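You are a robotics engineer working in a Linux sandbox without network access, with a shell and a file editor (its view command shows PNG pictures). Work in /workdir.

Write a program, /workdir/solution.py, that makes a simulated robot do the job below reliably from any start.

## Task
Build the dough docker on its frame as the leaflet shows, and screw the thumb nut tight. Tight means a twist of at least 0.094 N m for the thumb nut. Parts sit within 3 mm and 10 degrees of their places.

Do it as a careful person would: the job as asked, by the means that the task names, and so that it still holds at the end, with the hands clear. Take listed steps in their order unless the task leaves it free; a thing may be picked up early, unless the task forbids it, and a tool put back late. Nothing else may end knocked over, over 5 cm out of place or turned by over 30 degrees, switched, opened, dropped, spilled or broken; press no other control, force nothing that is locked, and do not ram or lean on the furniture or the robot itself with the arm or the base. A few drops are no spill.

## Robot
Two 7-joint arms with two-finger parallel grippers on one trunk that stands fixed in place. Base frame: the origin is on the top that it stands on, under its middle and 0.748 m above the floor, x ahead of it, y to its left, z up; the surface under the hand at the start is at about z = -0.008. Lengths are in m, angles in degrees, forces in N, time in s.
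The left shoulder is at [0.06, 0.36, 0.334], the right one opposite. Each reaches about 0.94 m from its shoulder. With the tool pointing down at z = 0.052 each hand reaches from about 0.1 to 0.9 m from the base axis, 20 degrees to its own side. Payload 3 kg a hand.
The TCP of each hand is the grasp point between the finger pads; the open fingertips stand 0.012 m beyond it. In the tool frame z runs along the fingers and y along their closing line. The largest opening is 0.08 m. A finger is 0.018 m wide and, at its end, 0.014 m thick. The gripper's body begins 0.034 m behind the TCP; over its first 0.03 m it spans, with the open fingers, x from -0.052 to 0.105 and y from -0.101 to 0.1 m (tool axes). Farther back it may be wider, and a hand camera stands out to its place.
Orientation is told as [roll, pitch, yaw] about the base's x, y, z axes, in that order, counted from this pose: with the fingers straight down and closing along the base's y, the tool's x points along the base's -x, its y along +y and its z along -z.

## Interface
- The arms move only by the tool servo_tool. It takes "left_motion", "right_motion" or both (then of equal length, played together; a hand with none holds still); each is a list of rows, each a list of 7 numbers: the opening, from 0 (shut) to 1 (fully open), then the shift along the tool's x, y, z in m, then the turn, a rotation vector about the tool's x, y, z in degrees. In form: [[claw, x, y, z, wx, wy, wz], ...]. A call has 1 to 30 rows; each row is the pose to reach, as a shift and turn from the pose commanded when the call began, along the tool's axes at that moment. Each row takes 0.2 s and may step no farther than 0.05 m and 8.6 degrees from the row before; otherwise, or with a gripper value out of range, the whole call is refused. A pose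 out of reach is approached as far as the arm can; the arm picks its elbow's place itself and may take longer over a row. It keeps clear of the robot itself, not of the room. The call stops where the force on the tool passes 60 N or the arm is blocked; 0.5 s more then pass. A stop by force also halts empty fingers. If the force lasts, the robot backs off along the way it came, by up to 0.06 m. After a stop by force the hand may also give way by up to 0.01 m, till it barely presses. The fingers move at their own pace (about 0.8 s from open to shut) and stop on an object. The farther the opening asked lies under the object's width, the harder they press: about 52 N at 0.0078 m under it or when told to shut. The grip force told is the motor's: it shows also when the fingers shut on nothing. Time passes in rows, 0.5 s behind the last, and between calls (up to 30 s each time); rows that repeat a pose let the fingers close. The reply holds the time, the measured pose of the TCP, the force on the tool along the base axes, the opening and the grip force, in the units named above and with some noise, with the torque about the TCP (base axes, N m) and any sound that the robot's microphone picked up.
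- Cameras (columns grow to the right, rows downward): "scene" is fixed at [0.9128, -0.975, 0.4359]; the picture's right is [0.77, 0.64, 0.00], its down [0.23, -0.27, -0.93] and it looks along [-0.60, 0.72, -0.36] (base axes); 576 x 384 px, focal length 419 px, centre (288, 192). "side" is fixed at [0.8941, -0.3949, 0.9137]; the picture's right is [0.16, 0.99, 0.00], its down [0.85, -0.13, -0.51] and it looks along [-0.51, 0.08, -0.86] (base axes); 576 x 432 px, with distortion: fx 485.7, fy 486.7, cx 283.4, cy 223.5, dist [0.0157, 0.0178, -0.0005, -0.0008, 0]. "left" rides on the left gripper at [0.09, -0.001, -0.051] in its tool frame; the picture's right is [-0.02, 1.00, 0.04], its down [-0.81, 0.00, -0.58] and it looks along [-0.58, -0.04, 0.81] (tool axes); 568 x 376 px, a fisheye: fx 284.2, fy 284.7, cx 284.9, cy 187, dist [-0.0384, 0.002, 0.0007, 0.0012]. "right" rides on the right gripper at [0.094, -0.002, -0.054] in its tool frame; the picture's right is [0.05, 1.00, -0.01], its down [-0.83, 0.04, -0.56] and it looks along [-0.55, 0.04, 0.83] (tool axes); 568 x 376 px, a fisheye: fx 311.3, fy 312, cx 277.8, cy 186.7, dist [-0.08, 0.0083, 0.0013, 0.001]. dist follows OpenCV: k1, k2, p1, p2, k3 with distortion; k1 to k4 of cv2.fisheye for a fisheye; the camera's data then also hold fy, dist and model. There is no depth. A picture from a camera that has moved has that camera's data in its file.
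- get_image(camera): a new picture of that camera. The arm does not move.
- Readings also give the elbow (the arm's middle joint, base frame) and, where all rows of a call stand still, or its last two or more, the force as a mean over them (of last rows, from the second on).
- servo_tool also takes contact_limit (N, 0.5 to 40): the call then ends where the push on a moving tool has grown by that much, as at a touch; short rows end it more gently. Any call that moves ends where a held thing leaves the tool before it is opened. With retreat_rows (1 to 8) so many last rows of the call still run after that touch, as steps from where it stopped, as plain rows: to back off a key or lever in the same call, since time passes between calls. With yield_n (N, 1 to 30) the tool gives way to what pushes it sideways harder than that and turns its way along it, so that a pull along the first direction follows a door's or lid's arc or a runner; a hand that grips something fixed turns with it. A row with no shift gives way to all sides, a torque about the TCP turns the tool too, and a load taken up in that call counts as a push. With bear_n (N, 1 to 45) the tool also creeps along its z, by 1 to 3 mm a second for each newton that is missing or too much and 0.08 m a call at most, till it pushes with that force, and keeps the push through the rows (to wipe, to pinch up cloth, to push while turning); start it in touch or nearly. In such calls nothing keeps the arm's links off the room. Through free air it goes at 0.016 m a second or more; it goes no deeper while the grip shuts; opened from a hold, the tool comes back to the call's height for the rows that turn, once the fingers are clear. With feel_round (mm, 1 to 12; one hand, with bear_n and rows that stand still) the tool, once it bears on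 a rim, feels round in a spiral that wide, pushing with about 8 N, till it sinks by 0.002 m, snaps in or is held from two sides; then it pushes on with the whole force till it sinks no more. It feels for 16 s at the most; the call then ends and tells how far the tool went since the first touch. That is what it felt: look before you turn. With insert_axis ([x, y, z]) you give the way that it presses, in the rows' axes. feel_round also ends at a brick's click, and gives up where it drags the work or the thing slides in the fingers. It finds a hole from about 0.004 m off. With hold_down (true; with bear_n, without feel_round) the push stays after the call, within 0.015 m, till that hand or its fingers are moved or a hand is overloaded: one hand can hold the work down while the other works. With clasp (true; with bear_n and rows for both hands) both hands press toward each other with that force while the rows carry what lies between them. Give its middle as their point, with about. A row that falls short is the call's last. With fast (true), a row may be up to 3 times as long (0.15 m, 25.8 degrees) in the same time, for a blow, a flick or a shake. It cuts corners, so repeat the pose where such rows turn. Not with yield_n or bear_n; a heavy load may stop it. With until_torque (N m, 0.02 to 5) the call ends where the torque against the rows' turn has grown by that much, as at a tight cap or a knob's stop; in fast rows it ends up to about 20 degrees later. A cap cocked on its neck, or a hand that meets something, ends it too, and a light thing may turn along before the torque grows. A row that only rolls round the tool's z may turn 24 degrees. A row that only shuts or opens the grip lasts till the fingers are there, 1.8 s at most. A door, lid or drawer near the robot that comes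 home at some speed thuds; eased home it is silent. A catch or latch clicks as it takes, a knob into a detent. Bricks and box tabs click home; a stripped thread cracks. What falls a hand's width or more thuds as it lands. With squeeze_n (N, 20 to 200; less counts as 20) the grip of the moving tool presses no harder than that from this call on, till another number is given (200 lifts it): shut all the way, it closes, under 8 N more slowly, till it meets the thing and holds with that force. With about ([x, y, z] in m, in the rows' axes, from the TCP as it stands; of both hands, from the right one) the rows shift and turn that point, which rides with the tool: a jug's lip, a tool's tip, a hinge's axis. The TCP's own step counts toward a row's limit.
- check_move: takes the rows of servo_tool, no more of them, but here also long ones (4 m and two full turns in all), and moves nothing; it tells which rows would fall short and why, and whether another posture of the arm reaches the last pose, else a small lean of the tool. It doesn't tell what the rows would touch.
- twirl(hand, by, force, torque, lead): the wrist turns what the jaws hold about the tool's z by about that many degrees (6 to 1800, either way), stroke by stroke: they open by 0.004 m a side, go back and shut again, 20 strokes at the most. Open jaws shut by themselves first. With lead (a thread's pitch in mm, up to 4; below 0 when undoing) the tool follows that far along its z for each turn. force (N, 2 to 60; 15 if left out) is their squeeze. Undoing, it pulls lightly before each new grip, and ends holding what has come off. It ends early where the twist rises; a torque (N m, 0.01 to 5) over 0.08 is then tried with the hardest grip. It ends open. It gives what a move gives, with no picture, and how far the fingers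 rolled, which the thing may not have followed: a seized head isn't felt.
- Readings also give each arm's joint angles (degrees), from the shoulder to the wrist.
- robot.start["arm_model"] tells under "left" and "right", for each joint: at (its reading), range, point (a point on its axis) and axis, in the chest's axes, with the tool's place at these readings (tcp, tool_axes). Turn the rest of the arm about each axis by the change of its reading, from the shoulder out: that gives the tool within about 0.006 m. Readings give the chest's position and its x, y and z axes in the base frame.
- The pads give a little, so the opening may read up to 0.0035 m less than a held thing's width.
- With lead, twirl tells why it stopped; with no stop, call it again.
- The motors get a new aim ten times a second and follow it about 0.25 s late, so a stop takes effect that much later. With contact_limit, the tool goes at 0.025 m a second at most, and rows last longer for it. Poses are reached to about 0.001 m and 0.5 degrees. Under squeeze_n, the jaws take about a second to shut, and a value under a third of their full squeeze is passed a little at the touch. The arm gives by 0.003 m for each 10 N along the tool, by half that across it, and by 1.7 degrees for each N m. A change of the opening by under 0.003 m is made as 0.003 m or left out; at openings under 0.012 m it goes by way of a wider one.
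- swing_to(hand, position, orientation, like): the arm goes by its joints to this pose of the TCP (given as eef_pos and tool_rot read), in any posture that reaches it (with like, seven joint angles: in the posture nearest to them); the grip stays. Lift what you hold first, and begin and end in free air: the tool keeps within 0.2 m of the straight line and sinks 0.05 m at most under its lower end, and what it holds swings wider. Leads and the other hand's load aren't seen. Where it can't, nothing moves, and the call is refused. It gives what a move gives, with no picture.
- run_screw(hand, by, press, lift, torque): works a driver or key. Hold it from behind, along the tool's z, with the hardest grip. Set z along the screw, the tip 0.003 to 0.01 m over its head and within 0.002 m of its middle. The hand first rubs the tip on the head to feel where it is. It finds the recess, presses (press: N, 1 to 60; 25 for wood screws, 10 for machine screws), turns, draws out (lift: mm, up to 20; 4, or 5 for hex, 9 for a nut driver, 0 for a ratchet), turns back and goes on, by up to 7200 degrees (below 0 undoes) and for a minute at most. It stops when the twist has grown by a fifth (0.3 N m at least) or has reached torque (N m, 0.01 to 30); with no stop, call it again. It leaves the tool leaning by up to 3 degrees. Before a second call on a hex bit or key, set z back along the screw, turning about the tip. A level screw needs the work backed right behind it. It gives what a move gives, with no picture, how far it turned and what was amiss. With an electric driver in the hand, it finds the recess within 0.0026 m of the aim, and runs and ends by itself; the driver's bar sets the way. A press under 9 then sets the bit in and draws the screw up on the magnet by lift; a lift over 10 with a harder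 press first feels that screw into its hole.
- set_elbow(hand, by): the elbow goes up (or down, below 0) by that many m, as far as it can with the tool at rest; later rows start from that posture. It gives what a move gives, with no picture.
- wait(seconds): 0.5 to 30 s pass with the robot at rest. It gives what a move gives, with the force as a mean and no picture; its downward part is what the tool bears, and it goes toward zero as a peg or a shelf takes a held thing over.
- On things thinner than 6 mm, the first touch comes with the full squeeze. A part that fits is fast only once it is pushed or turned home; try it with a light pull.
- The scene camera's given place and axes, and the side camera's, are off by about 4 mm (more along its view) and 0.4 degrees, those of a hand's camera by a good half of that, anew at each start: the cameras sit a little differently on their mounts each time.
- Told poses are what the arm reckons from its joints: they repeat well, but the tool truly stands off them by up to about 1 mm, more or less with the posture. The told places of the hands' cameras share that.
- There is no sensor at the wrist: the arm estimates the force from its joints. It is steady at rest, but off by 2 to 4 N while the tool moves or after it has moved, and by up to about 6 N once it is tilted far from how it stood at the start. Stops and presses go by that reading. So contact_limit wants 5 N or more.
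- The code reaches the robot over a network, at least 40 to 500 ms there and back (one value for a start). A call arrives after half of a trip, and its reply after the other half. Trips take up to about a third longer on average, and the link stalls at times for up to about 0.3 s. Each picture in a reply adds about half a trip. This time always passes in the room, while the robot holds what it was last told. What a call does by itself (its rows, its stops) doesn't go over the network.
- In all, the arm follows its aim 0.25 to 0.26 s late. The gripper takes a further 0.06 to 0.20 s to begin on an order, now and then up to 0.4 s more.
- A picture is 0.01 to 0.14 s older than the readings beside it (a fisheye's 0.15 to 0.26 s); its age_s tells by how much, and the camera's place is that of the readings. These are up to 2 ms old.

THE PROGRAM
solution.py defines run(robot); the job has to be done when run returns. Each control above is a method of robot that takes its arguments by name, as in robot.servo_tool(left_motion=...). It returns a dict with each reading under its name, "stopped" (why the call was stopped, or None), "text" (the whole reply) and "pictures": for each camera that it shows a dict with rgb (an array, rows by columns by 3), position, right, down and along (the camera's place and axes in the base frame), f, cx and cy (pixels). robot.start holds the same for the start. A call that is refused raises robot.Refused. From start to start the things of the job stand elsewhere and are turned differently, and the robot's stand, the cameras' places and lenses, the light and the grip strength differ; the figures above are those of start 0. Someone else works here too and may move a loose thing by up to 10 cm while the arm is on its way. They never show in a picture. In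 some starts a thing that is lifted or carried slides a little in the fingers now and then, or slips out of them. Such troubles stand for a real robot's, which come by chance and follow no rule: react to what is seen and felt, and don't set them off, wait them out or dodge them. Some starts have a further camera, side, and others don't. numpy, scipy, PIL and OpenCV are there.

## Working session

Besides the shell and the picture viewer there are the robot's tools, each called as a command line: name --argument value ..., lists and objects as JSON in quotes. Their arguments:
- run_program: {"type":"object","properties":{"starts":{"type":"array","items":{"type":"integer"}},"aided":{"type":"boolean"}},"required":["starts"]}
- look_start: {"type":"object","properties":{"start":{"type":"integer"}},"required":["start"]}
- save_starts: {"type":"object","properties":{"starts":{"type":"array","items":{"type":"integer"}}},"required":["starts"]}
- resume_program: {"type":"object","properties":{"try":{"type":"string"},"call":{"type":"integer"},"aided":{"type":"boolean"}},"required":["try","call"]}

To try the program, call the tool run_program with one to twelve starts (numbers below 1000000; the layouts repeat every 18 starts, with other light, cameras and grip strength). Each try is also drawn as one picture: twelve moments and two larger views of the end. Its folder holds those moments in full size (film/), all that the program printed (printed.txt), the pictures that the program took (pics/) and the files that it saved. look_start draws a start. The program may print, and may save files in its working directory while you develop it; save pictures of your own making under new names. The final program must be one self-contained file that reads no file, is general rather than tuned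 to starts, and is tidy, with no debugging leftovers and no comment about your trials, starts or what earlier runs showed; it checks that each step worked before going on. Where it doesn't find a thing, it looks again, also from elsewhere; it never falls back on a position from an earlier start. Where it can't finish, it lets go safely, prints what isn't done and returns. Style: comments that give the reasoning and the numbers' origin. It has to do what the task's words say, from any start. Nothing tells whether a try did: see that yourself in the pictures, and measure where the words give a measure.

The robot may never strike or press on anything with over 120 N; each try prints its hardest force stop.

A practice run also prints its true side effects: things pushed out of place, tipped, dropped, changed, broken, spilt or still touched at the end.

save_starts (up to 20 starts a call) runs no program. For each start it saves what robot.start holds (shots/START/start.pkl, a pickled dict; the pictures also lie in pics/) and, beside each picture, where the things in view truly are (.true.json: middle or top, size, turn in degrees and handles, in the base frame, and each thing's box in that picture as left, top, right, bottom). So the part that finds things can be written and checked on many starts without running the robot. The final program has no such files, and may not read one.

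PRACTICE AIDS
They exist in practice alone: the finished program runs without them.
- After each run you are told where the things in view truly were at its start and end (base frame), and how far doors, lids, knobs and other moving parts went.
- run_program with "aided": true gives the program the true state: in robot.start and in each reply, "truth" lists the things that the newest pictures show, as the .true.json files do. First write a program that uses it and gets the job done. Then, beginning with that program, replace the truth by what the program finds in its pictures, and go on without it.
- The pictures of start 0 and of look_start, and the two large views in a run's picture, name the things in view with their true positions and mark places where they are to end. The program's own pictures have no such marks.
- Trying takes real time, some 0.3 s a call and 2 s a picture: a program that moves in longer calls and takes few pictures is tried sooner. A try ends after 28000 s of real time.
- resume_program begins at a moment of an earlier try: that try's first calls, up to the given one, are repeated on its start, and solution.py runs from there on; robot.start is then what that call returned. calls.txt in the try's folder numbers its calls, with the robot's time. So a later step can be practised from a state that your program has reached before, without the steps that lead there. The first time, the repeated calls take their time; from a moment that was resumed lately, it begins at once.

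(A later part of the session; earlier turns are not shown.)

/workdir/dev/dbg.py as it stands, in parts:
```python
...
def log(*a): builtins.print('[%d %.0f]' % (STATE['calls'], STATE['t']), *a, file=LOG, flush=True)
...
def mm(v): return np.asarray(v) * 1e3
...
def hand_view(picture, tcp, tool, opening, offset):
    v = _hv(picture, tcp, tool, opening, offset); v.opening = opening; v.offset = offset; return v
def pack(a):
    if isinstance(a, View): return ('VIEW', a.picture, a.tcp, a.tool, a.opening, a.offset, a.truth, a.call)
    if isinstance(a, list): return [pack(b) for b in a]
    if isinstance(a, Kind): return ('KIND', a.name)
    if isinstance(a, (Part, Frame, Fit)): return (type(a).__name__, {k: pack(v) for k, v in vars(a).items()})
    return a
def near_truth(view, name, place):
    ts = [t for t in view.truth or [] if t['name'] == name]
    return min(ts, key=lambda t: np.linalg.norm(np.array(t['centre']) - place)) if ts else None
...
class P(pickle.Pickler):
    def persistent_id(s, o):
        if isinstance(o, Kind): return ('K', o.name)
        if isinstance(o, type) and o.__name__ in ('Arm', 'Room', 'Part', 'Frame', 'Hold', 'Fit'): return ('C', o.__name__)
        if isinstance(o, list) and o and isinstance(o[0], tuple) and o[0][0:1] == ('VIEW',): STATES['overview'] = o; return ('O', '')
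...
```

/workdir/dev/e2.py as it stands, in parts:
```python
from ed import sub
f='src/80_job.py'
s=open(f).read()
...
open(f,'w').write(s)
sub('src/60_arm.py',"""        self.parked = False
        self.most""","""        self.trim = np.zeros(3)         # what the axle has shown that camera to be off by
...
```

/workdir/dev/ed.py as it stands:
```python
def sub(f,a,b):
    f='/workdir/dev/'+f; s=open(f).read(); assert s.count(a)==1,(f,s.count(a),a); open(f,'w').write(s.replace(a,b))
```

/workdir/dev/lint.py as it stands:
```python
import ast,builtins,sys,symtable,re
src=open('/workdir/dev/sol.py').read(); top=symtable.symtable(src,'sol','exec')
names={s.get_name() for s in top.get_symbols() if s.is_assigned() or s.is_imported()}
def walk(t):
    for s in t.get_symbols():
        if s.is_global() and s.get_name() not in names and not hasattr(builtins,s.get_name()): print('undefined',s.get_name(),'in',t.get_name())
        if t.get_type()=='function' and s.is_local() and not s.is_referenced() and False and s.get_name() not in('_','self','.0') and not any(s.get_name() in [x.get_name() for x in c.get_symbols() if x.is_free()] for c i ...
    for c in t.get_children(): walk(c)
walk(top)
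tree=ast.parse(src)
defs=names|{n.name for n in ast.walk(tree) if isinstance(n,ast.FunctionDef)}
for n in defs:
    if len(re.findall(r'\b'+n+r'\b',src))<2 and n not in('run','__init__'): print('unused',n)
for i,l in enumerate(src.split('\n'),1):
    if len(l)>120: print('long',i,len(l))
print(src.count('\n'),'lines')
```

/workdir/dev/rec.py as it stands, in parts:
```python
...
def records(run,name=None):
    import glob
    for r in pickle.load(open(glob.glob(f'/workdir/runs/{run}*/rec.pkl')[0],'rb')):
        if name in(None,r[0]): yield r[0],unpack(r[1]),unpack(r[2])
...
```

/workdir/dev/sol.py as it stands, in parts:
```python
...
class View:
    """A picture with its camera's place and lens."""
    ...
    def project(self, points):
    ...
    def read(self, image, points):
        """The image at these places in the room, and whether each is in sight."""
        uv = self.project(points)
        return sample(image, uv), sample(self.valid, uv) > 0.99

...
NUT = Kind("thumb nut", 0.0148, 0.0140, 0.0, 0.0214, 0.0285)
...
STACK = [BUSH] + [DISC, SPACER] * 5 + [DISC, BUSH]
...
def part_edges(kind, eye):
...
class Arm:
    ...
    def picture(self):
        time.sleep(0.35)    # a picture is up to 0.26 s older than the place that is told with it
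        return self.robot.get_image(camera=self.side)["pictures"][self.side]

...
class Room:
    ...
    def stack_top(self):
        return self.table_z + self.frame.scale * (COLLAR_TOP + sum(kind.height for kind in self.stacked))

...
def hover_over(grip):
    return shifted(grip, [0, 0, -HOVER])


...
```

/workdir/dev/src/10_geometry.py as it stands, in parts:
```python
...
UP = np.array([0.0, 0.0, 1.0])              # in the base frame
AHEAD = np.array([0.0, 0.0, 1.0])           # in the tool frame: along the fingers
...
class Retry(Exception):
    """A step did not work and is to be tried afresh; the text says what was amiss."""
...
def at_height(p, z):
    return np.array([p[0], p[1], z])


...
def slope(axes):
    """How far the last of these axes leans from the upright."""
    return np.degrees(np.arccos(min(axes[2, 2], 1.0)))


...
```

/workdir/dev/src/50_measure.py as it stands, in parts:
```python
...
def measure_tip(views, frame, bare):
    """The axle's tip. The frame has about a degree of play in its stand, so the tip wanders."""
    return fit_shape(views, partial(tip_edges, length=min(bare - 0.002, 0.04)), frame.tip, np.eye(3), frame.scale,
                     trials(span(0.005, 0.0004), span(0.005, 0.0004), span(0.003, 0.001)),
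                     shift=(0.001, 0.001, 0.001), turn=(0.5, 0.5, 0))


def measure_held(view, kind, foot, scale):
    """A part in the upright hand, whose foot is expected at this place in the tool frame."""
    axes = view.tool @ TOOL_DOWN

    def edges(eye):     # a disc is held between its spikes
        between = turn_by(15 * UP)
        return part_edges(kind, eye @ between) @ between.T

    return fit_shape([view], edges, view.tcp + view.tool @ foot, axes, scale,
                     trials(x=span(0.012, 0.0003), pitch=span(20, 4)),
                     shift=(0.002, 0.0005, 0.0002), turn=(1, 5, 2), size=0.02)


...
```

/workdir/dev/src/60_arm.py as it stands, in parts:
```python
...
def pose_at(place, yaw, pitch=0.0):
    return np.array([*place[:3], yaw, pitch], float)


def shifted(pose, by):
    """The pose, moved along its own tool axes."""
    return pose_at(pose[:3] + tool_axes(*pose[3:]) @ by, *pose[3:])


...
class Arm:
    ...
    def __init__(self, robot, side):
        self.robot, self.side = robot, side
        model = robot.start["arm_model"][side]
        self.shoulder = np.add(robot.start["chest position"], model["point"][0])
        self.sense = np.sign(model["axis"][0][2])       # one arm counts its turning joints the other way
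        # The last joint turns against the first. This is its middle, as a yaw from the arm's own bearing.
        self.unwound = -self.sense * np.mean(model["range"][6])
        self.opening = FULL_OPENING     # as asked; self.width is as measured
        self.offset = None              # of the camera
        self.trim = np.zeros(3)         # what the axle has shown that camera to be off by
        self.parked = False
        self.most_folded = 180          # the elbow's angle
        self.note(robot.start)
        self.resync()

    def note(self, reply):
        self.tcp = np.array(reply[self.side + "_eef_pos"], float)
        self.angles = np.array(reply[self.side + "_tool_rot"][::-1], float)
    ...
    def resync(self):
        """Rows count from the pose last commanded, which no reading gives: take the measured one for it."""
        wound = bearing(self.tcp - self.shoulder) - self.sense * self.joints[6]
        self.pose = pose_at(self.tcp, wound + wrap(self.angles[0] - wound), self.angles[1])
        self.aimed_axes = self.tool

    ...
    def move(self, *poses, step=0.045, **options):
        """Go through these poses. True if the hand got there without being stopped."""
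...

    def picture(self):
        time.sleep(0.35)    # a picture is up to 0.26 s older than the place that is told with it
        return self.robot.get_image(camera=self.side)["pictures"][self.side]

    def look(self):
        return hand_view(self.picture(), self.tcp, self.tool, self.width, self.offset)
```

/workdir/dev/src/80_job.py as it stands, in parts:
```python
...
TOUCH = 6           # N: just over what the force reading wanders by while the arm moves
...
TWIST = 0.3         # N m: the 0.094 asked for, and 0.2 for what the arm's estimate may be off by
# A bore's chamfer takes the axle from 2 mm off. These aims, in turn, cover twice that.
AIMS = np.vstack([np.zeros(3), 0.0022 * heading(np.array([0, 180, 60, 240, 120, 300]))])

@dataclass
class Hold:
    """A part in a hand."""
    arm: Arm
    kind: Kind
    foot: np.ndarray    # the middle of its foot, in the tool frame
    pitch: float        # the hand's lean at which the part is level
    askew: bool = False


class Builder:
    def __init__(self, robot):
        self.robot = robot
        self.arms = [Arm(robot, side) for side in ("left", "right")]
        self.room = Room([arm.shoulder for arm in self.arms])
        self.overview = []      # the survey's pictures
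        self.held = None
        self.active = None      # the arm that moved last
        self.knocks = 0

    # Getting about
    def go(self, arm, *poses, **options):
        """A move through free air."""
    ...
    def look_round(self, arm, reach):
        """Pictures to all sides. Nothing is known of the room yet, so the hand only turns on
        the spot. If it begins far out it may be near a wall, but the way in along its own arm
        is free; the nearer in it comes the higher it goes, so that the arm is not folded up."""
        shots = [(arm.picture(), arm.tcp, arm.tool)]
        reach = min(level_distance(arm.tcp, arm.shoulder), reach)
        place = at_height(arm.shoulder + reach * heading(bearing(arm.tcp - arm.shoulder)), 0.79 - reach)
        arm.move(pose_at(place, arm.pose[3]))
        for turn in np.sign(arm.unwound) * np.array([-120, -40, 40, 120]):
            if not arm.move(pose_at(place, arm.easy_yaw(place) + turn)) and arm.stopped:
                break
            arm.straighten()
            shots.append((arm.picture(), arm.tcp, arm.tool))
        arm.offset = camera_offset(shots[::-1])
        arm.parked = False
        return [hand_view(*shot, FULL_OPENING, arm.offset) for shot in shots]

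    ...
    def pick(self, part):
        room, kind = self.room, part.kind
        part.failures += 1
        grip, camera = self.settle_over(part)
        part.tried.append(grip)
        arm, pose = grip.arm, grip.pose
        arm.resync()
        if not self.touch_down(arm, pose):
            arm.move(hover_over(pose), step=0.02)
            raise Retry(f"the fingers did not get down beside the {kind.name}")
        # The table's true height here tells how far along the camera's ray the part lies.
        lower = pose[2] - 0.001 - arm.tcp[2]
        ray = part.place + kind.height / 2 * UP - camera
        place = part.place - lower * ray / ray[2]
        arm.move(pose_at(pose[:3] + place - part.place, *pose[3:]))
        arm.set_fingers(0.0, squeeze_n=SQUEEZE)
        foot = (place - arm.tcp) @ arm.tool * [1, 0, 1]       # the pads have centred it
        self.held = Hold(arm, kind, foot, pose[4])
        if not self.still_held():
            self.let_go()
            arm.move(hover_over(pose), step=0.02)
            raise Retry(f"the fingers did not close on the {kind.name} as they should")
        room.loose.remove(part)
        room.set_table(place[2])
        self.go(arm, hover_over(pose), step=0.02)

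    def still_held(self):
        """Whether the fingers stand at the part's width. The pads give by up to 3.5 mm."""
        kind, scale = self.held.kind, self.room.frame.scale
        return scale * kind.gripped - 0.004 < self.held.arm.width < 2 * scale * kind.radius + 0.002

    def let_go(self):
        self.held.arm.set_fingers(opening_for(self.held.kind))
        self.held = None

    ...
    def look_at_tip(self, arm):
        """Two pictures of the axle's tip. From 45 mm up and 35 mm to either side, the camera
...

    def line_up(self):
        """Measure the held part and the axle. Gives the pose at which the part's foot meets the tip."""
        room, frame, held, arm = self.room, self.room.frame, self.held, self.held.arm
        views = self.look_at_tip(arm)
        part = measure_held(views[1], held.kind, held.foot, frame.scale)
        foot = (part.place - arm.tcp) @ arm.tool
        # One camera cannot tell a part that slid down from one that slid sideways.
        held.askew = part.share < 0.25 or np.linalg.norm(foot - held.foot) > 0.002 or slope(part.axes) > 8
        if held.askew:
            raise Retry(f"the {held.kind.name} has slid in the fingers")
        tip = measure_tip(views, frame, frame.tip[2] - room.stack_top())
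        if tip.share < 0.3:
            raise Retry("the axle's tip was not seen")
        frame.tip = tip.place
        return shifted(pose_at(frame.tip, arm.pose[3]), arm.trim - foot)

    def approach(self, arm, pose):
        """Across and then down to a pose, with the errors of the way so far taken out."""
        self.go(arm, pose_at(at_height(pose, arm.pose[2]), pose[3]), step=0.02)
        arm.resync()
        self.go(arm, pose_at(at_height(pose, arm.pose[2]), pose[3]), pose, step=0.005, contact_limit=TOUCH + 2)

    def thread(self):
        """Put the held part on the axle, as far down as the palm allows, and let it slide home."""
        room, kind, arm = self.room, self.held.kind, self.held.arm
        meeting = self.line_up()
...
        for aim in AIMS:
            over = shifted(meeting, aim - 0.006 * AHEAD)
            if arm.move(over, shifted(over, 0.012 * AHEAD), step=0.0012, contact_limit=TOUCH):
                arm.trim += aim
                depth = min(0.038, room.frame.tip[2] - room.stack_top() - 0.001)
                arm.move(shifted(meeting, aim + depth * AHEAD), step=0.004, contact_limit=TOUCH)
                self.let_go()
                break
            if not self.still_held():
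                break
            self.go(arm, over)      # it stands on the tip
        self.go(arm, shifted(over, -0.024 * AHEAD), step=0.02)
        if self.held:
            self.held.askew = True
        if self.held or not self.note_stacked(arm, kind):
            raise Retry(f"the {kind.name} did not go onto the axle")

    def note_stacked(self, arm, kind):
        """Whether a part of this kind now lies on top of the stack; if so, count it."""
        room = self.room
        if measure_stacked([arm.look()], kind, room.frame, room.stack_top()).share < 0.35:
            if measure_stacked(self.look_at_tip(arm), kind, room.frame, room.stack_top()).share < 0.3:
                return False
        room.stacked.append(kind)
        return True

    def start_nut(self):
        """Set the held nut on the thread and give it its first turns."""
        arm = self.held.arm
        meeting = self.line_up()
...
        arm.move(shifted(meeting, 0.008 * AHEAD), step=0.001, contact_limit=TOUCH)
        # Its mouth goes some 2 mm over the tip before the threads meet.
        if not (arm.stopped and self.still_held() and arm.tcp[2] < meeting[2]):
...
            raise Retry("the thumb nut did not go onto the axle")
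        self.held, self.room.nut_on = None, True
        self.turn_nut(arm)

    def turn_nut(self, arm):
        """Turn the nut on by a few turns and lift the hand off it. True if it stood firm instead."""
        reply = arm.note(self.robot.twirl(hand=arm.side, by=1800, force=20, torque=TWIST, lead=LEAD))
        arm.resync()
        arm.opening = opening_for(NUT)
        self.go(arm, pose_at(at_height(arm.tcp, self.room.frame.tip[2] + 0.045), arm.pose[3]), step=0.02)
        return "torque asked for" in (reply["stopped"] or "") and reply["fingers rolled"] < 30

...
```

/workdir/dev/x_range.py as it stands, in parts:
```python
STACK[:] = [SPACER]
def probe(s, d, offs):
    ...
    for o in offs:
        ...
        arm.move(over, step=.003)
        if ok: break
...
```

```bash
cd /workdir/runs; for s in 128 133 127 129; do echo == $s; grep -E "held.*nut|part.*nut" 020_start$s/log.txt | sed 's/thumb nut //; s/\] \(held\|part\) \[[^]]*\]/] \1/' | cut -c1-150 | head -9; done; grep PRINT 020_start127/log.txt | cut -d' ' -f4- | sort | uniq -c
```

```text
== 128
[165 276] part k 0.971 share 0.65 true-fit [-0.4  0.5  0.1] tilt 0
[168 278] part k 0.974 share 0.63 true-fit [-0.2  0.7  0.1] tilt 0
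[179 296] held k 0.975 share 0.80 true-fit [-0.1 -1.3  0.6] tilt 0 exp [-0.2 -0.  13.3] got [-2.4 -0.6 13.3] rot [ 0.1 -3.8  0. ]
[192 314] part k 0.972 share 0.65 true-fit [0.2 0.4 0. ] tilt 0
[203 331] held k 0.977 share 0.82 true-fit [-0.7 -1.7 -0. ] tilt 0 exp [ 0.1  0.  13.3] got [-2.2 -0.  13.3] rot [ 0.  -3.3 -0. ]
[215 348] part k 0.977 share 0.58 true-fit [-0.   0.3  0.1] tilt 0
[226 364] held k 0.974 share 0.80 true-fit [-0.7 -1.3 -0.3] tilt 0 exp [-0.5 -0.  13. ] got [-2.  -0.3 13. ] rot [-0.  -3.7 -0. ]
[245 396] held k 0.969 share 0.83 true-fit [-0.1 -0.6 -0.1] tilt 1 exp [-0.5 -0.  13. ] got [-1.6  0.1 13. ] rot [-0.2 -4.2 -0. ]
[264 427] held k 0.975 share 0.82 true-fit [-0.4 -1.2  0.1] tilt 1 exp [-0.5 -0.  13. ] got [-2.3 -0.4 13. ] rot [ 0.  -4.8 -0. ]
== 133
[160 298] part k 0.958 share 0.68 true-fit [ 0.4 -0.7 -0.2] tilt 0
[177 330] part k 0.952 share 0.69 true-fit [ 0.6 -0.2  0. ] tilt 0
[189 350] held k 0.915 share 0.80 true-fit [ 2.7 -2.8 -3.2] tilt 0 exp [-0.1  0.  13.3] got [ 3.5 -0.4 13.3] rot [ 0.2 -1.7 -0. ]
[201 368] part k 0.946 share 0.67 true-fit [ 0.7  0.8 -0.1] tilt 0
[212 386] held k 0.960 share 0.85 true-fit [-0.4  1.1  0.4] tilt 0 exp [-0.8  0.  13.4] got [-2.3 -0.  13.4] rot [-0.  -3.3 -0. ]
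[231 415] held k 0.968 share 0.69 true-fit [-0.7  0.9 -0.7] tilt 8 exp [-0.8  0.  13.4] got [-2.   0.4 13.4] rot [ 2.1  1.7 -0.1]
[236 420] held k 0.951 share 0.53 true-fit [-1.   1.5  0.1] tilt 7 exp [-0.8  0.  13.4] got [-2.6  0.4 13.4] rot [ 0.3  1.3 -0. ]
[241 424] held k 0.962 share 0.58 true-fit [-0.2  0.7 -0.7] tilt 8 exp [-0.8  0.  13.4] got [-1.9  0.4 13.4] rot [ 1.2  3.1 -0.1]
[246 428] held k 0.963 share 0.58 true-fit [-0.2  1.1 -1.2] tilt 8 exp [-0.8  0.  13.4] got [-1.2 -0.2 13.4] rot [ 2.   3.6 -0.2]
== 127
[385 771] part k 1.004 share 0.65 true-fit [ 0.1 -0.3  0.4] tilt 0
[388 774] part k 1.002 share 0.60 true-fit [0.  0.1 0.4] tilt 0
[399 796] held k 1.011 share 0.81 true-fit [-0.7  0.7 -0.3] tilt 0 exp [ 0.2  0.  13.3] got [-1.2  0.6 13.3] rot [ 0.1 -3.2 -0. ]
[418 834] held k 0.985 share 0.73 true-fit [ 0.5 -1.  -2.5] tilt 3 exp [ 0.2  0.  13.3] got [-0.4  0.6 13.3] rot [-0.1 -5.7 -0. ]
[423 840] held k 0.990 share 0.87 true-fit [ 0.1  0.  -1.1] tilt 1 exp [ 0.2  0.  13.3] got [-0.9 -0.2 13.3] rot [ 0.9 -3.4  0.1]
[428 846] held k 0.988 share 0.77 true-fit [ 0.5 -0.5 -2.4] tilt 3 exp [ 0.2  0.  13.3] got [-1.   0.5 13.3] rot [ 0.4 -5.5  0.1]
[433 851] held k 0.991 share 0.81 true-fit [ 0.4 -0.7 -1.8] tilt 2 exp [ 0.2  0.  13.3] got [-1.2 -0.2 13.3] rot [ 1.1 -3.   0.1]
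[438 857] held k 0.990 share 0.78 true-fit [ 0.3 -0.6 -1.8] tilt 4 exp [ 0.2  0.  13.3] got [-1.1  0.5 13.3] rot [ 0.6 -5.4  0.1]
[443 863] held k 0.996 share 0.79 true-fit [-0.7  0.3 -1. ] tilt 2 exp [ 0.2  0.  13.3] got [-1.3  0.2 13.3] rot [ 1.2 -2.9  0.1]
== 129
[147 261] part k 1.005 share 0.65 true-fit [ 0.4  0.4 -0. ] tilt 0
[163 289] part k 0.992 share 0.63 true-fit [-0.   0.4  0. ] tilt 0
[174 307] held k 0.984 share 0.64 true-fit [-0.3  1.2 -0.7] tilt 1 exp [ 0.5  0.  13.3] got [-0.8 -0.3 13.3] rot [ 0.1 -2.6  0. ]
[193 342] held k 0.984 share 0.60 true-fit [-0.7  0.2 -1.6] tilt 3 exp [ 0.5  0.  13.3] got [ 0.2  0.2 13.3] rot [ 0.1 -4.2 -0. ]
[198 346] held k 0.996 share 0.59 true-fit [-0.8  0.9 -1. ] tilt 3 exp [ 0.5  0.  13.3] got [-0.4  0.1 13.3] rot [ 0.4 -4.1  0.1]
[203 350] held k 0.988 share 0.58 true-fit [-0.9  1.  -1.3] tilt 3 exp [ 0.5  0.  13.3] got [-0.2  0.2 13.3] rot [ 0.3 -4.4  0. ]
[208 355] held k 0.981 share 0.55 true-fit [-0.2  0.7 -0.9] tilt 3 exp [ 0.5  0.  13.3] got [-0.3 -0.2 13.3] rot [ 0.5 -3.9  0. ]
[213 359] held k 0.994 share 0.54 true-fit [-0.4  0.5 -2.4] tilt 4 exp [ 0.5  0.  13.3] got [ 0.   0.1 13.3] rot [ 0.2 -4.9  0. ]
[218 363] held k 0.998 share 0.50 true-fit [-0.5  0.7 -1.2] tilt 3 exp [ 0.5  0.  13.3] got [-0.4 -0.1 13.3] rot [ 0.4 -2.9  0. ]
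      1 Not done: the next thumb nut could not be fitted. Still to be fitted: thumb nut.
     30 Trying again: the axle's tip was not seen.
      4 Trying again: the spacer has slid in the fingers.
      3 Trying again: the thumb nut has slid in the fingers.
```

```bash
cd /workdir/dev
cat rec.py; cat > v2.py <<'E'
from rec import *
tiles=[]
for s in (127,128,129,133):
    n,a,fit=[r for r in records('020_start%d'%s) if r[0]=='measure_held' and r[1][1] is NUT][1 if s==133 else 0]
    v=a[0]; place=v.tcp+v.tool@a[2]; k=a[3]; uv=v.project(place+.011*UP); K=4.5
    M=np.array([[K,0,280-K*uv[0]],[0,K,230-K*uv[1]]]); im=cv2.warpAffine((255*(np.asarray(v.picture['rgb'])/255.)**.5).astype(np.uint8),M,(560,460),flags=cv2.INTER_CUBIC)
    e=place+k*part_edges(NUT,(v.position-place)/k)[:,0]
    for u in (v.project(e)-uv)*K+[280,230]: cv2.circle(im,tuple(u.round().astype(int)),1,(255,0,0),-1)
    tiles.append(im)
cv2.imwrite('/workdir/view/a.png',np.vstack([np.hstack(tiles[:2]),np.hstack(tiles[2:])])[...,::-1])
E
ls ../runs/020_start129; python3 v2.py 2>&1 | tail -3
```

```text
from sol import *; import pickle
np.set_printoptions(precision=1, suppress=True, linewidth=200)
def unpack(a):
    if isinstance(a,list): return [unpack(b) for b in a]
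    if isinstance(a,tuple) and isinstance(a[0],str):
        if a[0]=='VIEW':
            _,pic,tcp,tool,op,off,truth,call=a
            v=View(pic) if op is None else hand_view(pic,tcp,tool,op,off)
            v.truth=truth; v.call=call; v.rgb=np.asarray(pic['rgb']); v.picture=pic; v.opening=op; v.offset=off; return v
        if a[0]=='KIND': return [k for k in KINDS if k.name==a[1]][0]
        cls=globals()[a[0]]; o=cls.__new__(cls); o.__dict__.update({k:unpack(v) for k,v in a[1].items()}); return o
    return a
def records(run,name=None):
    import glob
    for r in pickle.load(open(glob.glob(f'/workdir/runs/{run}*/rec.pkl')[0],'rb')):
        if name in(None,r[0]): yield r[0],unpack(r[1]),unpack(r[2])
def thing(v,name,near=None):
    ts=[t for t in v.truth or [] if t['name']==name]
    return ts and (ts[0] if near is None else min(ts,key=lambda t:np.linalg.norm(np.array(t['centre'])-near)))
def crop(v,centre,half,zoom,edges=(),rot=True):
    u=v.project(centre); M=np.array([[zoom,0,(half-u[0])*zoom],[0,zoom,(half-u[1])*zoom]],float)
    im=cv2.warpAffine(v.rgb[:,:,::-1].copy(),M,(2*half*zoom,2*half*zoom),flags=cv2.INTER_CUBIC)
    for e,c in zip(edges,[(0,255,0),(0,0,255),(255,0,255)]):
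        for p in v.project(e[:,0] if e.ndim==3 else e): cv2.circle(im,tuple(np.round(M@[*p,1]).astype(int)),1,c,-1)
    return cv2.rotate(im,cv2.ROTATE_180) if rot else im
def posed(fit,fn,v): return fit.place+fit.scale*fn((v.position-fit.place)@fit.axes/fit.scale)@fit.axes.T
def true_frame(v):
    t=thing(v,'docker frame'); k=t['size'][0]/.2105
    return at_height(np.array(t['centre'])-heading(t['yaw'])*.0958*k,t['foot_top_z'][1]),k,t['yaw']
R14=['014_start%d'%s for s in(18,19,20,21,22,23,24,25,26,29,30,31)]
def views_of(run,last=10**9,first=1):
    from truth import runpics,load
    ps=runpics(run); d=load(int(run.split('start')[1]))[0]; out=[]
    for p in ps:
        n,cam=p['name'].split('_')
        if not first<=int(n)<=last: continue
        if cam in('left','right'):
            q=View(d['pictures'][cam]); v=View(p); T0=tool_axes(*d[cam+'_tool_rot'][::-1]); tool=v.axes.T@q.axes@T0; tcp=v.position-tool@((q.position-d[cam+'_eef_pos'])@T0)
            v=hand_view(p,tcp,tool,.08,np.zeros(3))
        else: v=View(p)
        v.rgb=p['rgb']; out.append(v)
    return out
calls.txt
film
film.png
log.txt
pics
printed.txt
rec.pkl
solution.py
    for r in pickle.load(open(glob.glob(f'/workdir/runs/{run}*/rec.pkl')[0],'rb')):
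             ~~~~~~~~~~~^^^^^^^^^^^^^^^^^^^^^^^^^^^^^^^^^^^^^^^^^^^^^^^^^^^^^^^^^^
EOFError: Ran out of input
```

```bash
cd /workdir/dev; python3 - <<'E'
from ed import sub
sub('dbg.py',"{k: pack(v) for k, v in vars(a).items()}","{k: [] if k == 'tried' else pack(v) for k, v in vars(a).items()}")
sub('dbg.py',"'Hold', 'Fit')","'Hold', 'Fit', 'Grip')")
sub('dbg.py',"    if isinstance(a, list): return [pack(b) for b in a]\n","    if isinstance(a, list): return [pack(b) for b in a]\n    if isinstance(a, np.ndarray): return a.copy()\n")
E
sed -i 's/for s in (127,128,129,133):/for s,i in ((127,0),(128,0),(133,0),(133,1)):/; s/\[1 if s==133 else 0\]/[i]/' v2.py; python3 v2.py
```

```text
(no output)
```

View /workdir/view/a.png

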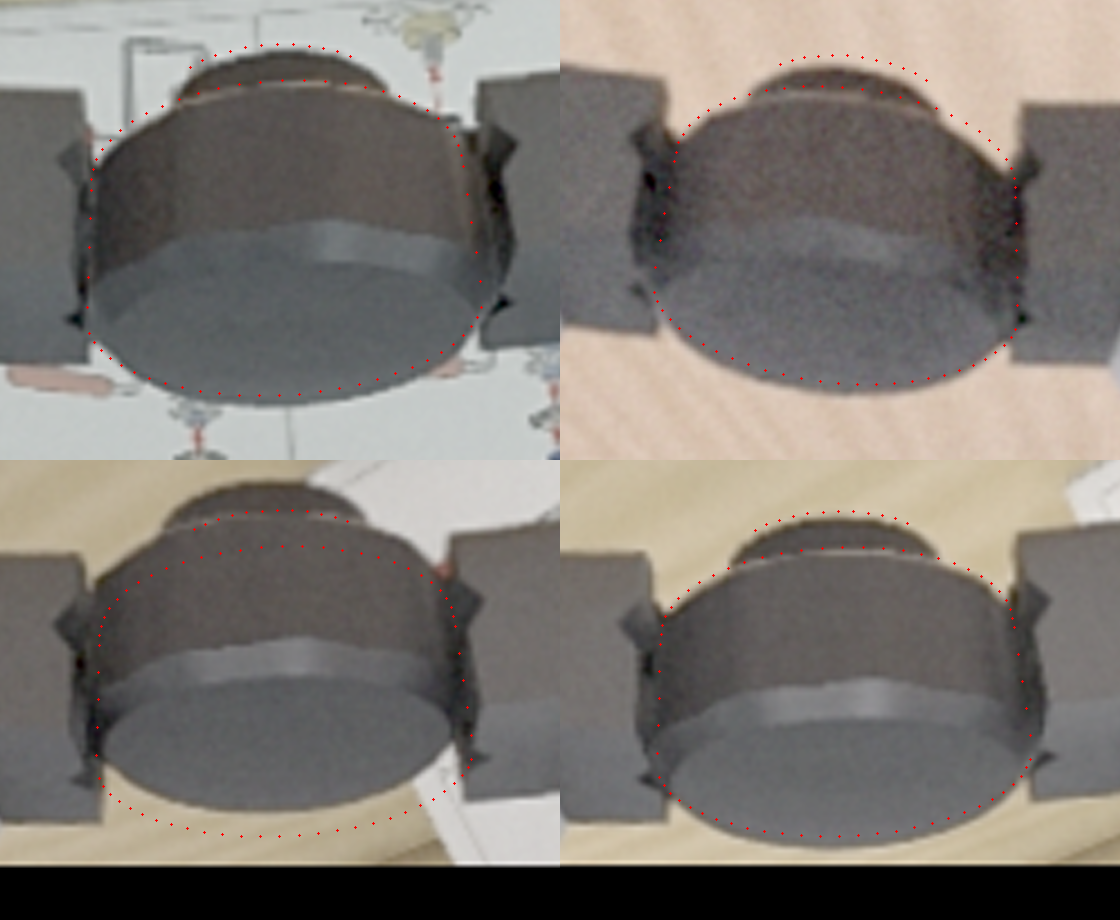

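```bash
cd /workdir/dev; cat >> ed.py <<'E'

def between(f,a,b,new):
    s=open(f).read(); i=s.index(a); j=s.index(b,i) if b else len(s); open(f,'w').write(s[:i]+new+s[j:])
E
cat > e3.py <<'E'
from ed import *
f='src/60_arm.py'
sub(f,"""        self.note(robot.start)
        self.resync()
""","""        self.note(robot.start)
        self.resync()
        camera = View(robot.start["pictures"][side])
        self.mount = (camera.position - self.tcp) @ self.tool, camera.axes @ self.tool
""")
between(f,'    def picture(',None,'''    def picture(self):
        """A picture with the hand's place and axes. These follow from the camera's, which are
        newer than the last move's readings: the hand settles by another half millimetre."""
        time.sleep(0.35)    # a picture is up to 0.26 s older than the place that is told with it
        picture = self.robot.get_image(camera=self.side)["pictures"][self.side]
        self.tool = np.transpose([picture[axis] for axis in ("right", "down", "along")]) @ self.mount[1]
        self.tcp = picture["position"] - self.tool @ self.mount[0]
        return picture, self.tcp, self.tool

    def look(self):
        return hand_view(*self.picture(), self.width, self.offset)


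''')
f='src/80_job.py'
s=open(f).read().replace("(arm.picture(), arm.tcp, arm.tool)","arm.picture()"); open(f,'w').write(s)
between(f,"# A bore's chamfer","\n\n@dataclass",'''# A bore's chamfer takes the axle from 2 mm off. After misses, the aim is varied by this much in turn.
AIMS = 0.0015 * np.array([(0, 0, 0), (0, 0, 0), (1, 0, 0), (-1, 0, 0), (0, 1, 0), (0, -1, 0)])
''')
sub(f,"""    askew: bool = False
""","""    askew: bool = False
    seen: np.ndarray = None     # where the camera saw its middle when it was picked up
""")
sub(f,"        self.knocks = 0\n","        self.knocks = self.misses = 0\n")
sub(f,"""        if not self.still_held():
            self.let_go()
            arm.move(hover_over(pose), step=0.02)""","""        if not self.still_held() or pose[4] == 0 and not self.sits_right(arm.look()):
            self.let_go()
            arm.move(hover_over(pose), step=0.02)""")
sub(f,"""    def let_go(self):""",'''    def sits_right(self, view):
        """Whether the part in the upright hand shows where it should. From this flat angle the
        camera tells a place only to 3 mm, but a change since the first look to a millimetre."""
        held = self.held
        fit = measure_held(view, held.kind, held.foot, self.room.frame.scale)
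        middle = (fit.place + held.kind.height / 2 * fit.axes[:, 2] - view.tcp) @ view.tool
        if held.seen is None:
            held.seen = middle
        return (fit.share > 0.25 and slope(fit.axes) < 8
                and abs(middle[0] - held.foot[0]) < 0.003 and abs(middle[0] - held.seen[0]) < 0.0012)

    def let_go(self):''')
between(f,'    def line_up(','    def approach(','''    def line_up(self):
        """Bring the held part just over the axle. Gives the pose at which its foot meets the tip."""
        room, frame, held, arm = self.room, self.room.frame, self.held, self.held.arm
        views = self.look_at_tip(arm)
        # One camera cannot tell a part that slid down from one that slid sideways.
        held.askew = not any(self.sits_right(view) for view in views[1:])
        if held.askew:
            raise Retry(f"the {held.kind.name} has slid in the fingers")
        tip = measure_tip(views, frame, frame.tip[2] - room.stack_top())
        if tip.share < 0.3:
            raise Retry("the axle's tip was not seen")
        frame.tip = tip.place
        meeting = shifted(pose_at(frame.tip, arm.pose[3]), arm.trim + AIMS[self.misses] - held.foot)
        self.approach(arm, shifted(meeting, -0.006 * AHEAD))
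        return meeting

''')
sub(f,"not any(self.sits_right(view) for view in views[1:])","not self.sits_right(views[1])")
between(f,'    def approach(','    def note_stacked(','''    def approach(self, arm, pose):
        """Across and then down to a pose. The next move takes out the errors of the way so far."""
        self.go(arm, pose_at(at_height(pose, arm.pose[2]), pose[3]), step=0.02)
        self.go(arm, pose, step=0.005, contact_limit=TOUCH + 2)
        arm.resync()

    def missed(self, arm, meeting):
        """Back off from the axle after a part has landed on its tip. That may have nudged either."""
        self.misses = (self.misses + 1) % len(AIMS)
        self.held.askew = self.misses % 2 == 1
        self.go(arm, pose_at(at_height(arm.pose, meeting[2] + 0.03), arm.pose[3]), step=0.005)
        raise Retry(f"the {self.held.kind.name} did not go onto the axle")

    def thread(self):
        """Put the held part on the axle, as far down as the palm allows, and let it slide home."""
        room, kind, arm = self.room, self.held.kind, self.held.arm
        meeting = self.line_up()
        if not arm.move(shifted(meeting, -0.005 * AHEAD), shifted(meeting, 0.006 * AHEAD),
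                        step=0.0012, contact_limit=TOUCH):
            self.missed(arm, meeting)
        arm.trim, self.misses = arm.trim + AIMS[self.misses], 0
        depth = min(0.038, room.frame.tip[2] - room.stack_top() - 0.001)
        arm.move(shifted(meeting, depth * AHEAD), step=0.004, contact_limit=TOUCH)
        self.let_go()
        self.go(arm, shifted(meeting, -0.03 * AHEAD), step=0.02)
        if not self.note_stacked(arm, kind):
            raise Retry(f"the {kind.name} was not seen on the stack")

''')
between(f,'    def start_nut(','    def turn_nut(','''    def start_nut(self):
        """Set the held nut on the thread and give it its first turns."""
        arm = self.held.arm
        meeting = self.line_up()
        arm.move(shifted(meeting, -0.005 * AHEAD), shifted(meeting, 0.008 * AHEAD), step=0.001, contact_limit=TOUCH)
        # Turned under a light push, it finds the middle: its mouth then lies 2 to 4 mm over the tip.
        arm.move(pose_at(arm.pose, arm.pose[3] - 40), bear_n=TOUCH + 2)
        arm.resync()
        if not (self.still_held() and 0.0015 < meeting[2] - arm.tcp[2] < 0.007):
            # Should the thread have caught after all, the nut would lift the frame out of its stand.
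            arm.move(pose_at(arm.pose, arm.pose[3] + 150))
            self.missed(arm, meeting)
        self.held, self.room.nut_on = None, True
        self.turn_nut(arm)

''')
sub('src/50_measure.py',"shift=(0.002, 0.0005, 0.0002), turn=(1, 5, 2), size=0.02)","shift=(0.002, 0.0005, 0.0002), turn=(1, 5, 2), size=0.01)")
E
python3 e3.py; cat >> dbg.py <<'E'
_lu = Builder.line_up
def _l(s):
    m = _lu(s); STATE['meeting'] = m; a = s.held.arm; log('over', mm((a.tcp - m[:3]) @ a.tool)); return m
Builder.line_up = _l
E
cat > x_nutback.py <<'E'
STACK[:] = []
_sn = Builder.start_nut
TODO = [(4.5, 0), (0, 3), (-2.5, 0), (0, -2), (0, 0), (0, 0)]
def _n(s):
    if not TODO: return _sn(s)
    arm = s.held.arm; o = TODO.pop(0); arm.trim = np.array([*o, 0]) / 1e3
    try: meeting = s.line_up()
    finally: arm.trim = np.zeros(3)
    arm.move(shifted(meeting, -0.005 * AHEAD), shifted(meeting, 0.008 * AHEAD), step=0.001, contact_limit=TOUCH); d1 = mm((arm.tcp - meeting[:3]) @ arm.tool)
    arm.move(pose_at(arm.pose, arm.pose[3] - 40), bear_n=TOUCH + 2); arm.resync(); d2 = mm(meeting[2] - arm.tcp[2]); f2 = arm.force[2]
    arm.move(pose_at(arm.pose, arm.pose[3] + 150)); d3 = mm(meeting[2] - arm.tcp[2]); f3 = arm.force[2]; low = arm.pose
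    arm.move(pose_at(low[:3] + .008 * UP, low[3]), step=.001); v = arm.look(); t = near_truth(v, 'docker frame', arm.tcp)
    up = t['foot_top_z'][1] - s.room.frame.tip[2] if t else 0
    log('NUTTRY', o, d1, '%.1f (%.0f N) %.1f (%.0f N) frame up %.1f' % (d2, f2, d3, f3, mm(up)), t and t['tilt'])
    if up > .003:
        arm.move(low, step=.001, contact_limit=TOUCH); s.held, s.room.nut_on = None, True; s.turn_nut(arm)
    else: s.go(arm, pose_at(low[:3] + .04 * UP, low[3]), step=.005)
Builder.start_nut = _n
E
python3 build.py dbg.py x_nutback.py; python3 lint.py
```

```text
1597 lines
```

run_program --starts '[128,129,133,127]' --aided true

```text
start 128: the program ran to its end; ended at 394 s after 192 calls; force stops 0; side effects: none; picture: runs/021_start128/film.png
truly, at the start (base frame, m): end bush middle [0.329, -0.065, 0.001], turned -99.0 degrees; spiked disc middle [0.273, -0.19, 0.002], turned -95.0 degrees; spacer middle [0.455, -0.154, 0.002], turned 7.0 degrees; spiked disc middle [0.441, 0.189, 0.002], turned -125.0 degrees; spacer middle [0.494, -0.43, 0.002], turned -27.0 degrees; spiked disc middle [0.118, -0.063, 0.002], turned -19.0 degrees; spacer middle [0.333, -0.488, 0.002], turned -8.0 degrees; spiked disc middle [0.451, -0.035, 0.002], turned -46.0 degrees; spacer middle [0.259, -0.269, 0.002], turned 104.0 degrees; spiked disc middle [0.533, -0.264, 0.002], turned -22.0 degrees; spacer middle [0.336, -0.436, 0.002], turned 48.0 degrees; spiked disc middle [0.265, -0.445, 0.002], turned 90.0 degrees; end bush middle [0.564, -0.155, 0.001], turned -12.0 degrees; thumb nut middle [0.517, 0.078, 0.007], turned 137.0 degrees; docker frame middle [0.399, -0.259, 0.088], turned -86.0 degrees; leaflet middle [0.715, -0.21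, 0.124], turned -81.0 degrees
truly, at the end (base frame, m): end bush middle [0.329, -0.065, 0.001], turned -99.0 degrees; spiked disc middle [0.273, -0.19, 0.002], turned -95.0 degrees; spacer middle [0.362, 0.0, 0.002], turned -39.0 degrees; spiked disc middle [0.441, 0.189, 0.002], turned -125.0 degrees; spacer middle [0.494, -0.43, 0.002], turned -27.0 degrees; spiked disc middle [0.118, -0.063, 0.002], turned -19.0 degrees; spacer middle [0.333, -0.488, 0.002], turned -8.0 degrees; spiked disc middle [0.451, -0.035, 0.002], turned -46.0 degrees; spacer middle [0.259, -0.269, 0.002], turned 104.0 degrees; spiked disc middle [0.533, -0.264, 0.002], turned -22.0 degrees; spacer middle [0.336, -0.436, 0.002], turned 48.0 degrees; spiked disc middle [0.265, -0.445, 0.002], turned 90.0 degrees; end bush middle [0.564, -0.155, 0.001], turned -12.0 degrees; thumb nut middle [0.393, -0.166, 0.171], turned -18.0 degrees; docker frame middle [0.399, -0.26, 0.088], turned -86.0 degrees; leaflet middle [0.715, -0.21, 0.124], turned -81.0 degrees
Not done: the next thumb nut could not be fitted. Still to be fitted: thumb nut.

start 129: the program ran to its end; ended at 402 s after 130 calls; force stops 0; side effects: none; picture: runs/021_start129/film.png
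truly, at the start (base frame, m): end bush middle [0.218, 0.135, -0.001], turned 149.0 degrees; spiked disc middle [0.645, 0.457, 0.0], turned -118.0 degrees; spacer middle [0.367, 0.244, 0.0], turned -59.0 degrees; spiked disc middle [0.683, 0.282, 0.0], turned 159.0 degrees; spacer middle [0.373, 0.058, 0.0], turned 126.0 degrees; spiked disc middle [0.54, 0.26, 0.0], turned -165.0 degrees; spacer middle [0.408, 0.103, 0.0], turned 130.0 degrees; spiked disc middle [0.58, 0.178, 0.0], turned -57.0 degrees; spacer middle [0.299, 0.224, 0.0], turned -132.0 degrees; spiked disc middle [0.333, 0.323, 0.0], turned -47.0 degrees; spacer middle [0.109, 0.135, 0.0], turned -137.0 degrees; spiked disc middle [0.431, 0.426, 0.0], turned -50.0 degrees; end bush middle [0.275, 0.01, -0.001], turned 23.0 degrees; thumb nut middle [0.182, 0.186, 0.006], turned 114.0 degrees; leaflet middle [0.61, -0.101, 0.118], turned -141.0 degrees; docker frame middle [0.362, 0.139, 0.088], turned -138.0 degrees
truly, at the end (base frame, m): end bush middle [0.218, 0.135, -0.001], turned 149.0 degrees; spiked disc middle [0.645, 0.457, 0.0], turned -118.0 degrees; spacer middle [0.367, 0.244, 0.0], turned -59.0 degrees; spiked disc middle [0.683, 0.282, 0.0], turned 159.0 degrees; spacer middle [0.373, 0.058, 0.0], turned 126.0 degrees; spiked disc middle [0.54, 0.26, 0.0], turned -165.0 degrees; spacer middle [0.408, 0.103, 0.0], turned 130.0 degrees; spiked disc middle [0.58, 0.178, 0.0], turned -57.0 degrees; spacer middle [0.299, 0.224, 0.0], turned -132.0 degrees; spiked disc middle [0.333, 0.323, 0.0], turned -47.0 degrees; spacer middle [0.109, 0.135, 0.0], turned -137.0 degrees; spiked disc middle [0.431, 0.426, 0.0], turned -50.0 degrees; end bush middle [0.275, 0.01, -0.001], turned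 23.0 degrees; thumb nut middle [0.43, 0.195, 0.17], turned 131.0 degrees
Done: all parts are on the axle, and the thumb nut is tight.

start 133: the program ran to its end; ended at 399 s after 174 calls; force stops 0; side effects: none; picture: runs/021_start133/film.png
truly, at the start (base frame, m): end bush middle [0.431, -0.022, -0.005], turned -165.0 degrees; spiked disc middle [0.239, 0.538, -0.004], turned -101.0 degrees; spacer middle [0.28, -0.037, -0.004], turned -90.0 degrees; spiked disc middle [0.261, 0.649, -0.004], turned 152.0 degrees; spacer middle [0.373, -0.056, -0.004], turned -168.0 degrees; spiked disc middle [0.271, 0.444, -0.004], turned 152.0 degrees; spacer middle [0.376, 0.059, -0.004], turned 31.0 degrees; spiked disc middle [0.505, 0.434, -0.004], turned -81.0 degrees; spacer middle [0.487, 0.176, -0.004], turned 30.0 degrees; spiked disc middle [0.526, 0.285, -0.004], turned -161.0 degrees; spacer middle [0.291, 0.07, -0.004], turned 159.0 degrees; spiked disc middle [0.462, 0.588, -0.004], turned -171.0 degrees; end bush middle [0.332, 0.371, -0.005], turned 37.0 degrees; thumb nut middle [0.252, 0.289, 0.001], turned 9.0 degrees; docker frame middle [0.392, 0.247, 0.08], turned -96.0 degrees; leaflet middle [0.715, 0.373, 0.131], turned -97.0 degrees
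truly, at the end (base frame, m): end bush middle [0.431, -0.022, -0.005], turned -165.0 degrees; spiked disc middle [0.239, 0.538, -0.004], turned -101.0 degrees; spacer middle [0.28, -0.037, -0.004], turned -90.0 degrees; spiked disc middle [0.261, 0.649, -0.004], turned 152.0 degrees; spacer middle [0.373, -0.056, -0.004], turned -168.0 degrees; spiked disc middle [0.271, 0.444, -0.004], turned 152.0 degrees; spacer middle [0.376, 0.059, -0.004], turned 31.0 degrees; spiked disc middle [0.505, 0.434, -0.004], turned -81.0 degrees; spacer middle [0.487, 0.176, -0.004], turned 30.0 degrees; spiked disc middle [0.526, 0.285, -0.004], turned -161.0 degrees; spacer middle [0.291, 0.07, -0.004], turned 159.0 degrees; spiked disc middle [0.462, 0.588, -0.004], turned -171.0 degrees; end bush middle [0.332, 0.371, -0.005], turned 37.0 degrees; thumb nut middle [0.402, 0.337, 0.162], turned -10.0 degrees; docker frame middle [0.392, 0.247, 0.08], turned -96.0 degrees; leaflet middle [0.715, 0.373, 0.131], turned -97.0 degrees
Not done: the next thumb nut could not be fitted. Still to be fitted: thumb nut.

start 127: the program ran to its end; ended at 826 s after 242 calls; force stops 0; side effects: none; picture: runs/021_start127/film.png
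truly, at the start (base frame, m): end bush middle [0.175, 0.117, 0.002], turned -106.0 degrees; spiked disc middle [0.725, 0.427, 0.003], turned -64.0 degrees; spacer middle [0.313, 0.014, 0.003], turned -180.0 degrees; spiked disc middle [0.519, 0.343, 0.003], turned 88.0 degrees; spacer middle [0.103, 0.168, 0.003], turned 31.0 degrees; spiked disc middle [0.53, 0.244, 0.003], turned -141.0 degrees; spacer middle [0.246, -0.014, 0.003], turned 170.0 degrees; spiked disc middle [0.661, 0.165, 0.003], turned 172.0 degrees; spacer middle [0.293, 0.332, 0.003], turned -70.0 degrees; spiked disc middle [0.466, 0.458, 0.003], turned -84.0 degrees; spacer middle [0.248, 0.248, 0.003], turned -169.0 degrees; spiked disc middle [0.316, 0.253, 0.003], turned -135.0 degrees; end bush middle [0.446, 0.07, 0.002], turned -150.0 degrees; thumb nut middle [0.579, 0.321, 0.008], turned -76.0 degrees; leaflet middle [0.525, -0.121, 0.13], turned -150.0 degrees; docker frame middle [0.337, 0.117, 0.091], turned -141.0 degrees
truly, at the end (base frame, m): end bush middle [0.175, 0.117, 0.002], turned -106.0 degrees; spiked disc middle [0.725, 0.427, 0.003], turned -64.0 degrees; spacer middle [0.313, 0.014, 0.003], turned -180.0 degrees; spiked disc middle [0.519, 0.343, 0.003], turned 88.0 degrees; spacer middle [0.103, 0.168, 0.003], turned 31.0 degrees; spiked disc middle [0.53, 0.244, 0.003], turned -141.0 degrees; spacer middle [0.246, -0.014, 0.003], turned 170.0 degrees; spiked disc middle [0.661, 0.165, 0.003], turned 172.0 degrees; spacer middle [0.293, 0.332, 0.003], turned -70.0 degrees; spiked disc middle [0.466, 0.458, 0.003], turned -84.0 degrees; spacer middle [0.248, 0.248, 0.003], turned -169.0 degrees; spiked disc middle [0.316, 0.253, 0.003], turned -135.0 degrees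; end bush middle [0.446, 0.07, 0.002], turned -150.0 degrees; thumb nut middle [0.403, 0.168, 0.173], turned 38.0 degrees
Not done: the thumb nut did not come tight. Still to be fitted: thumb nut.
```

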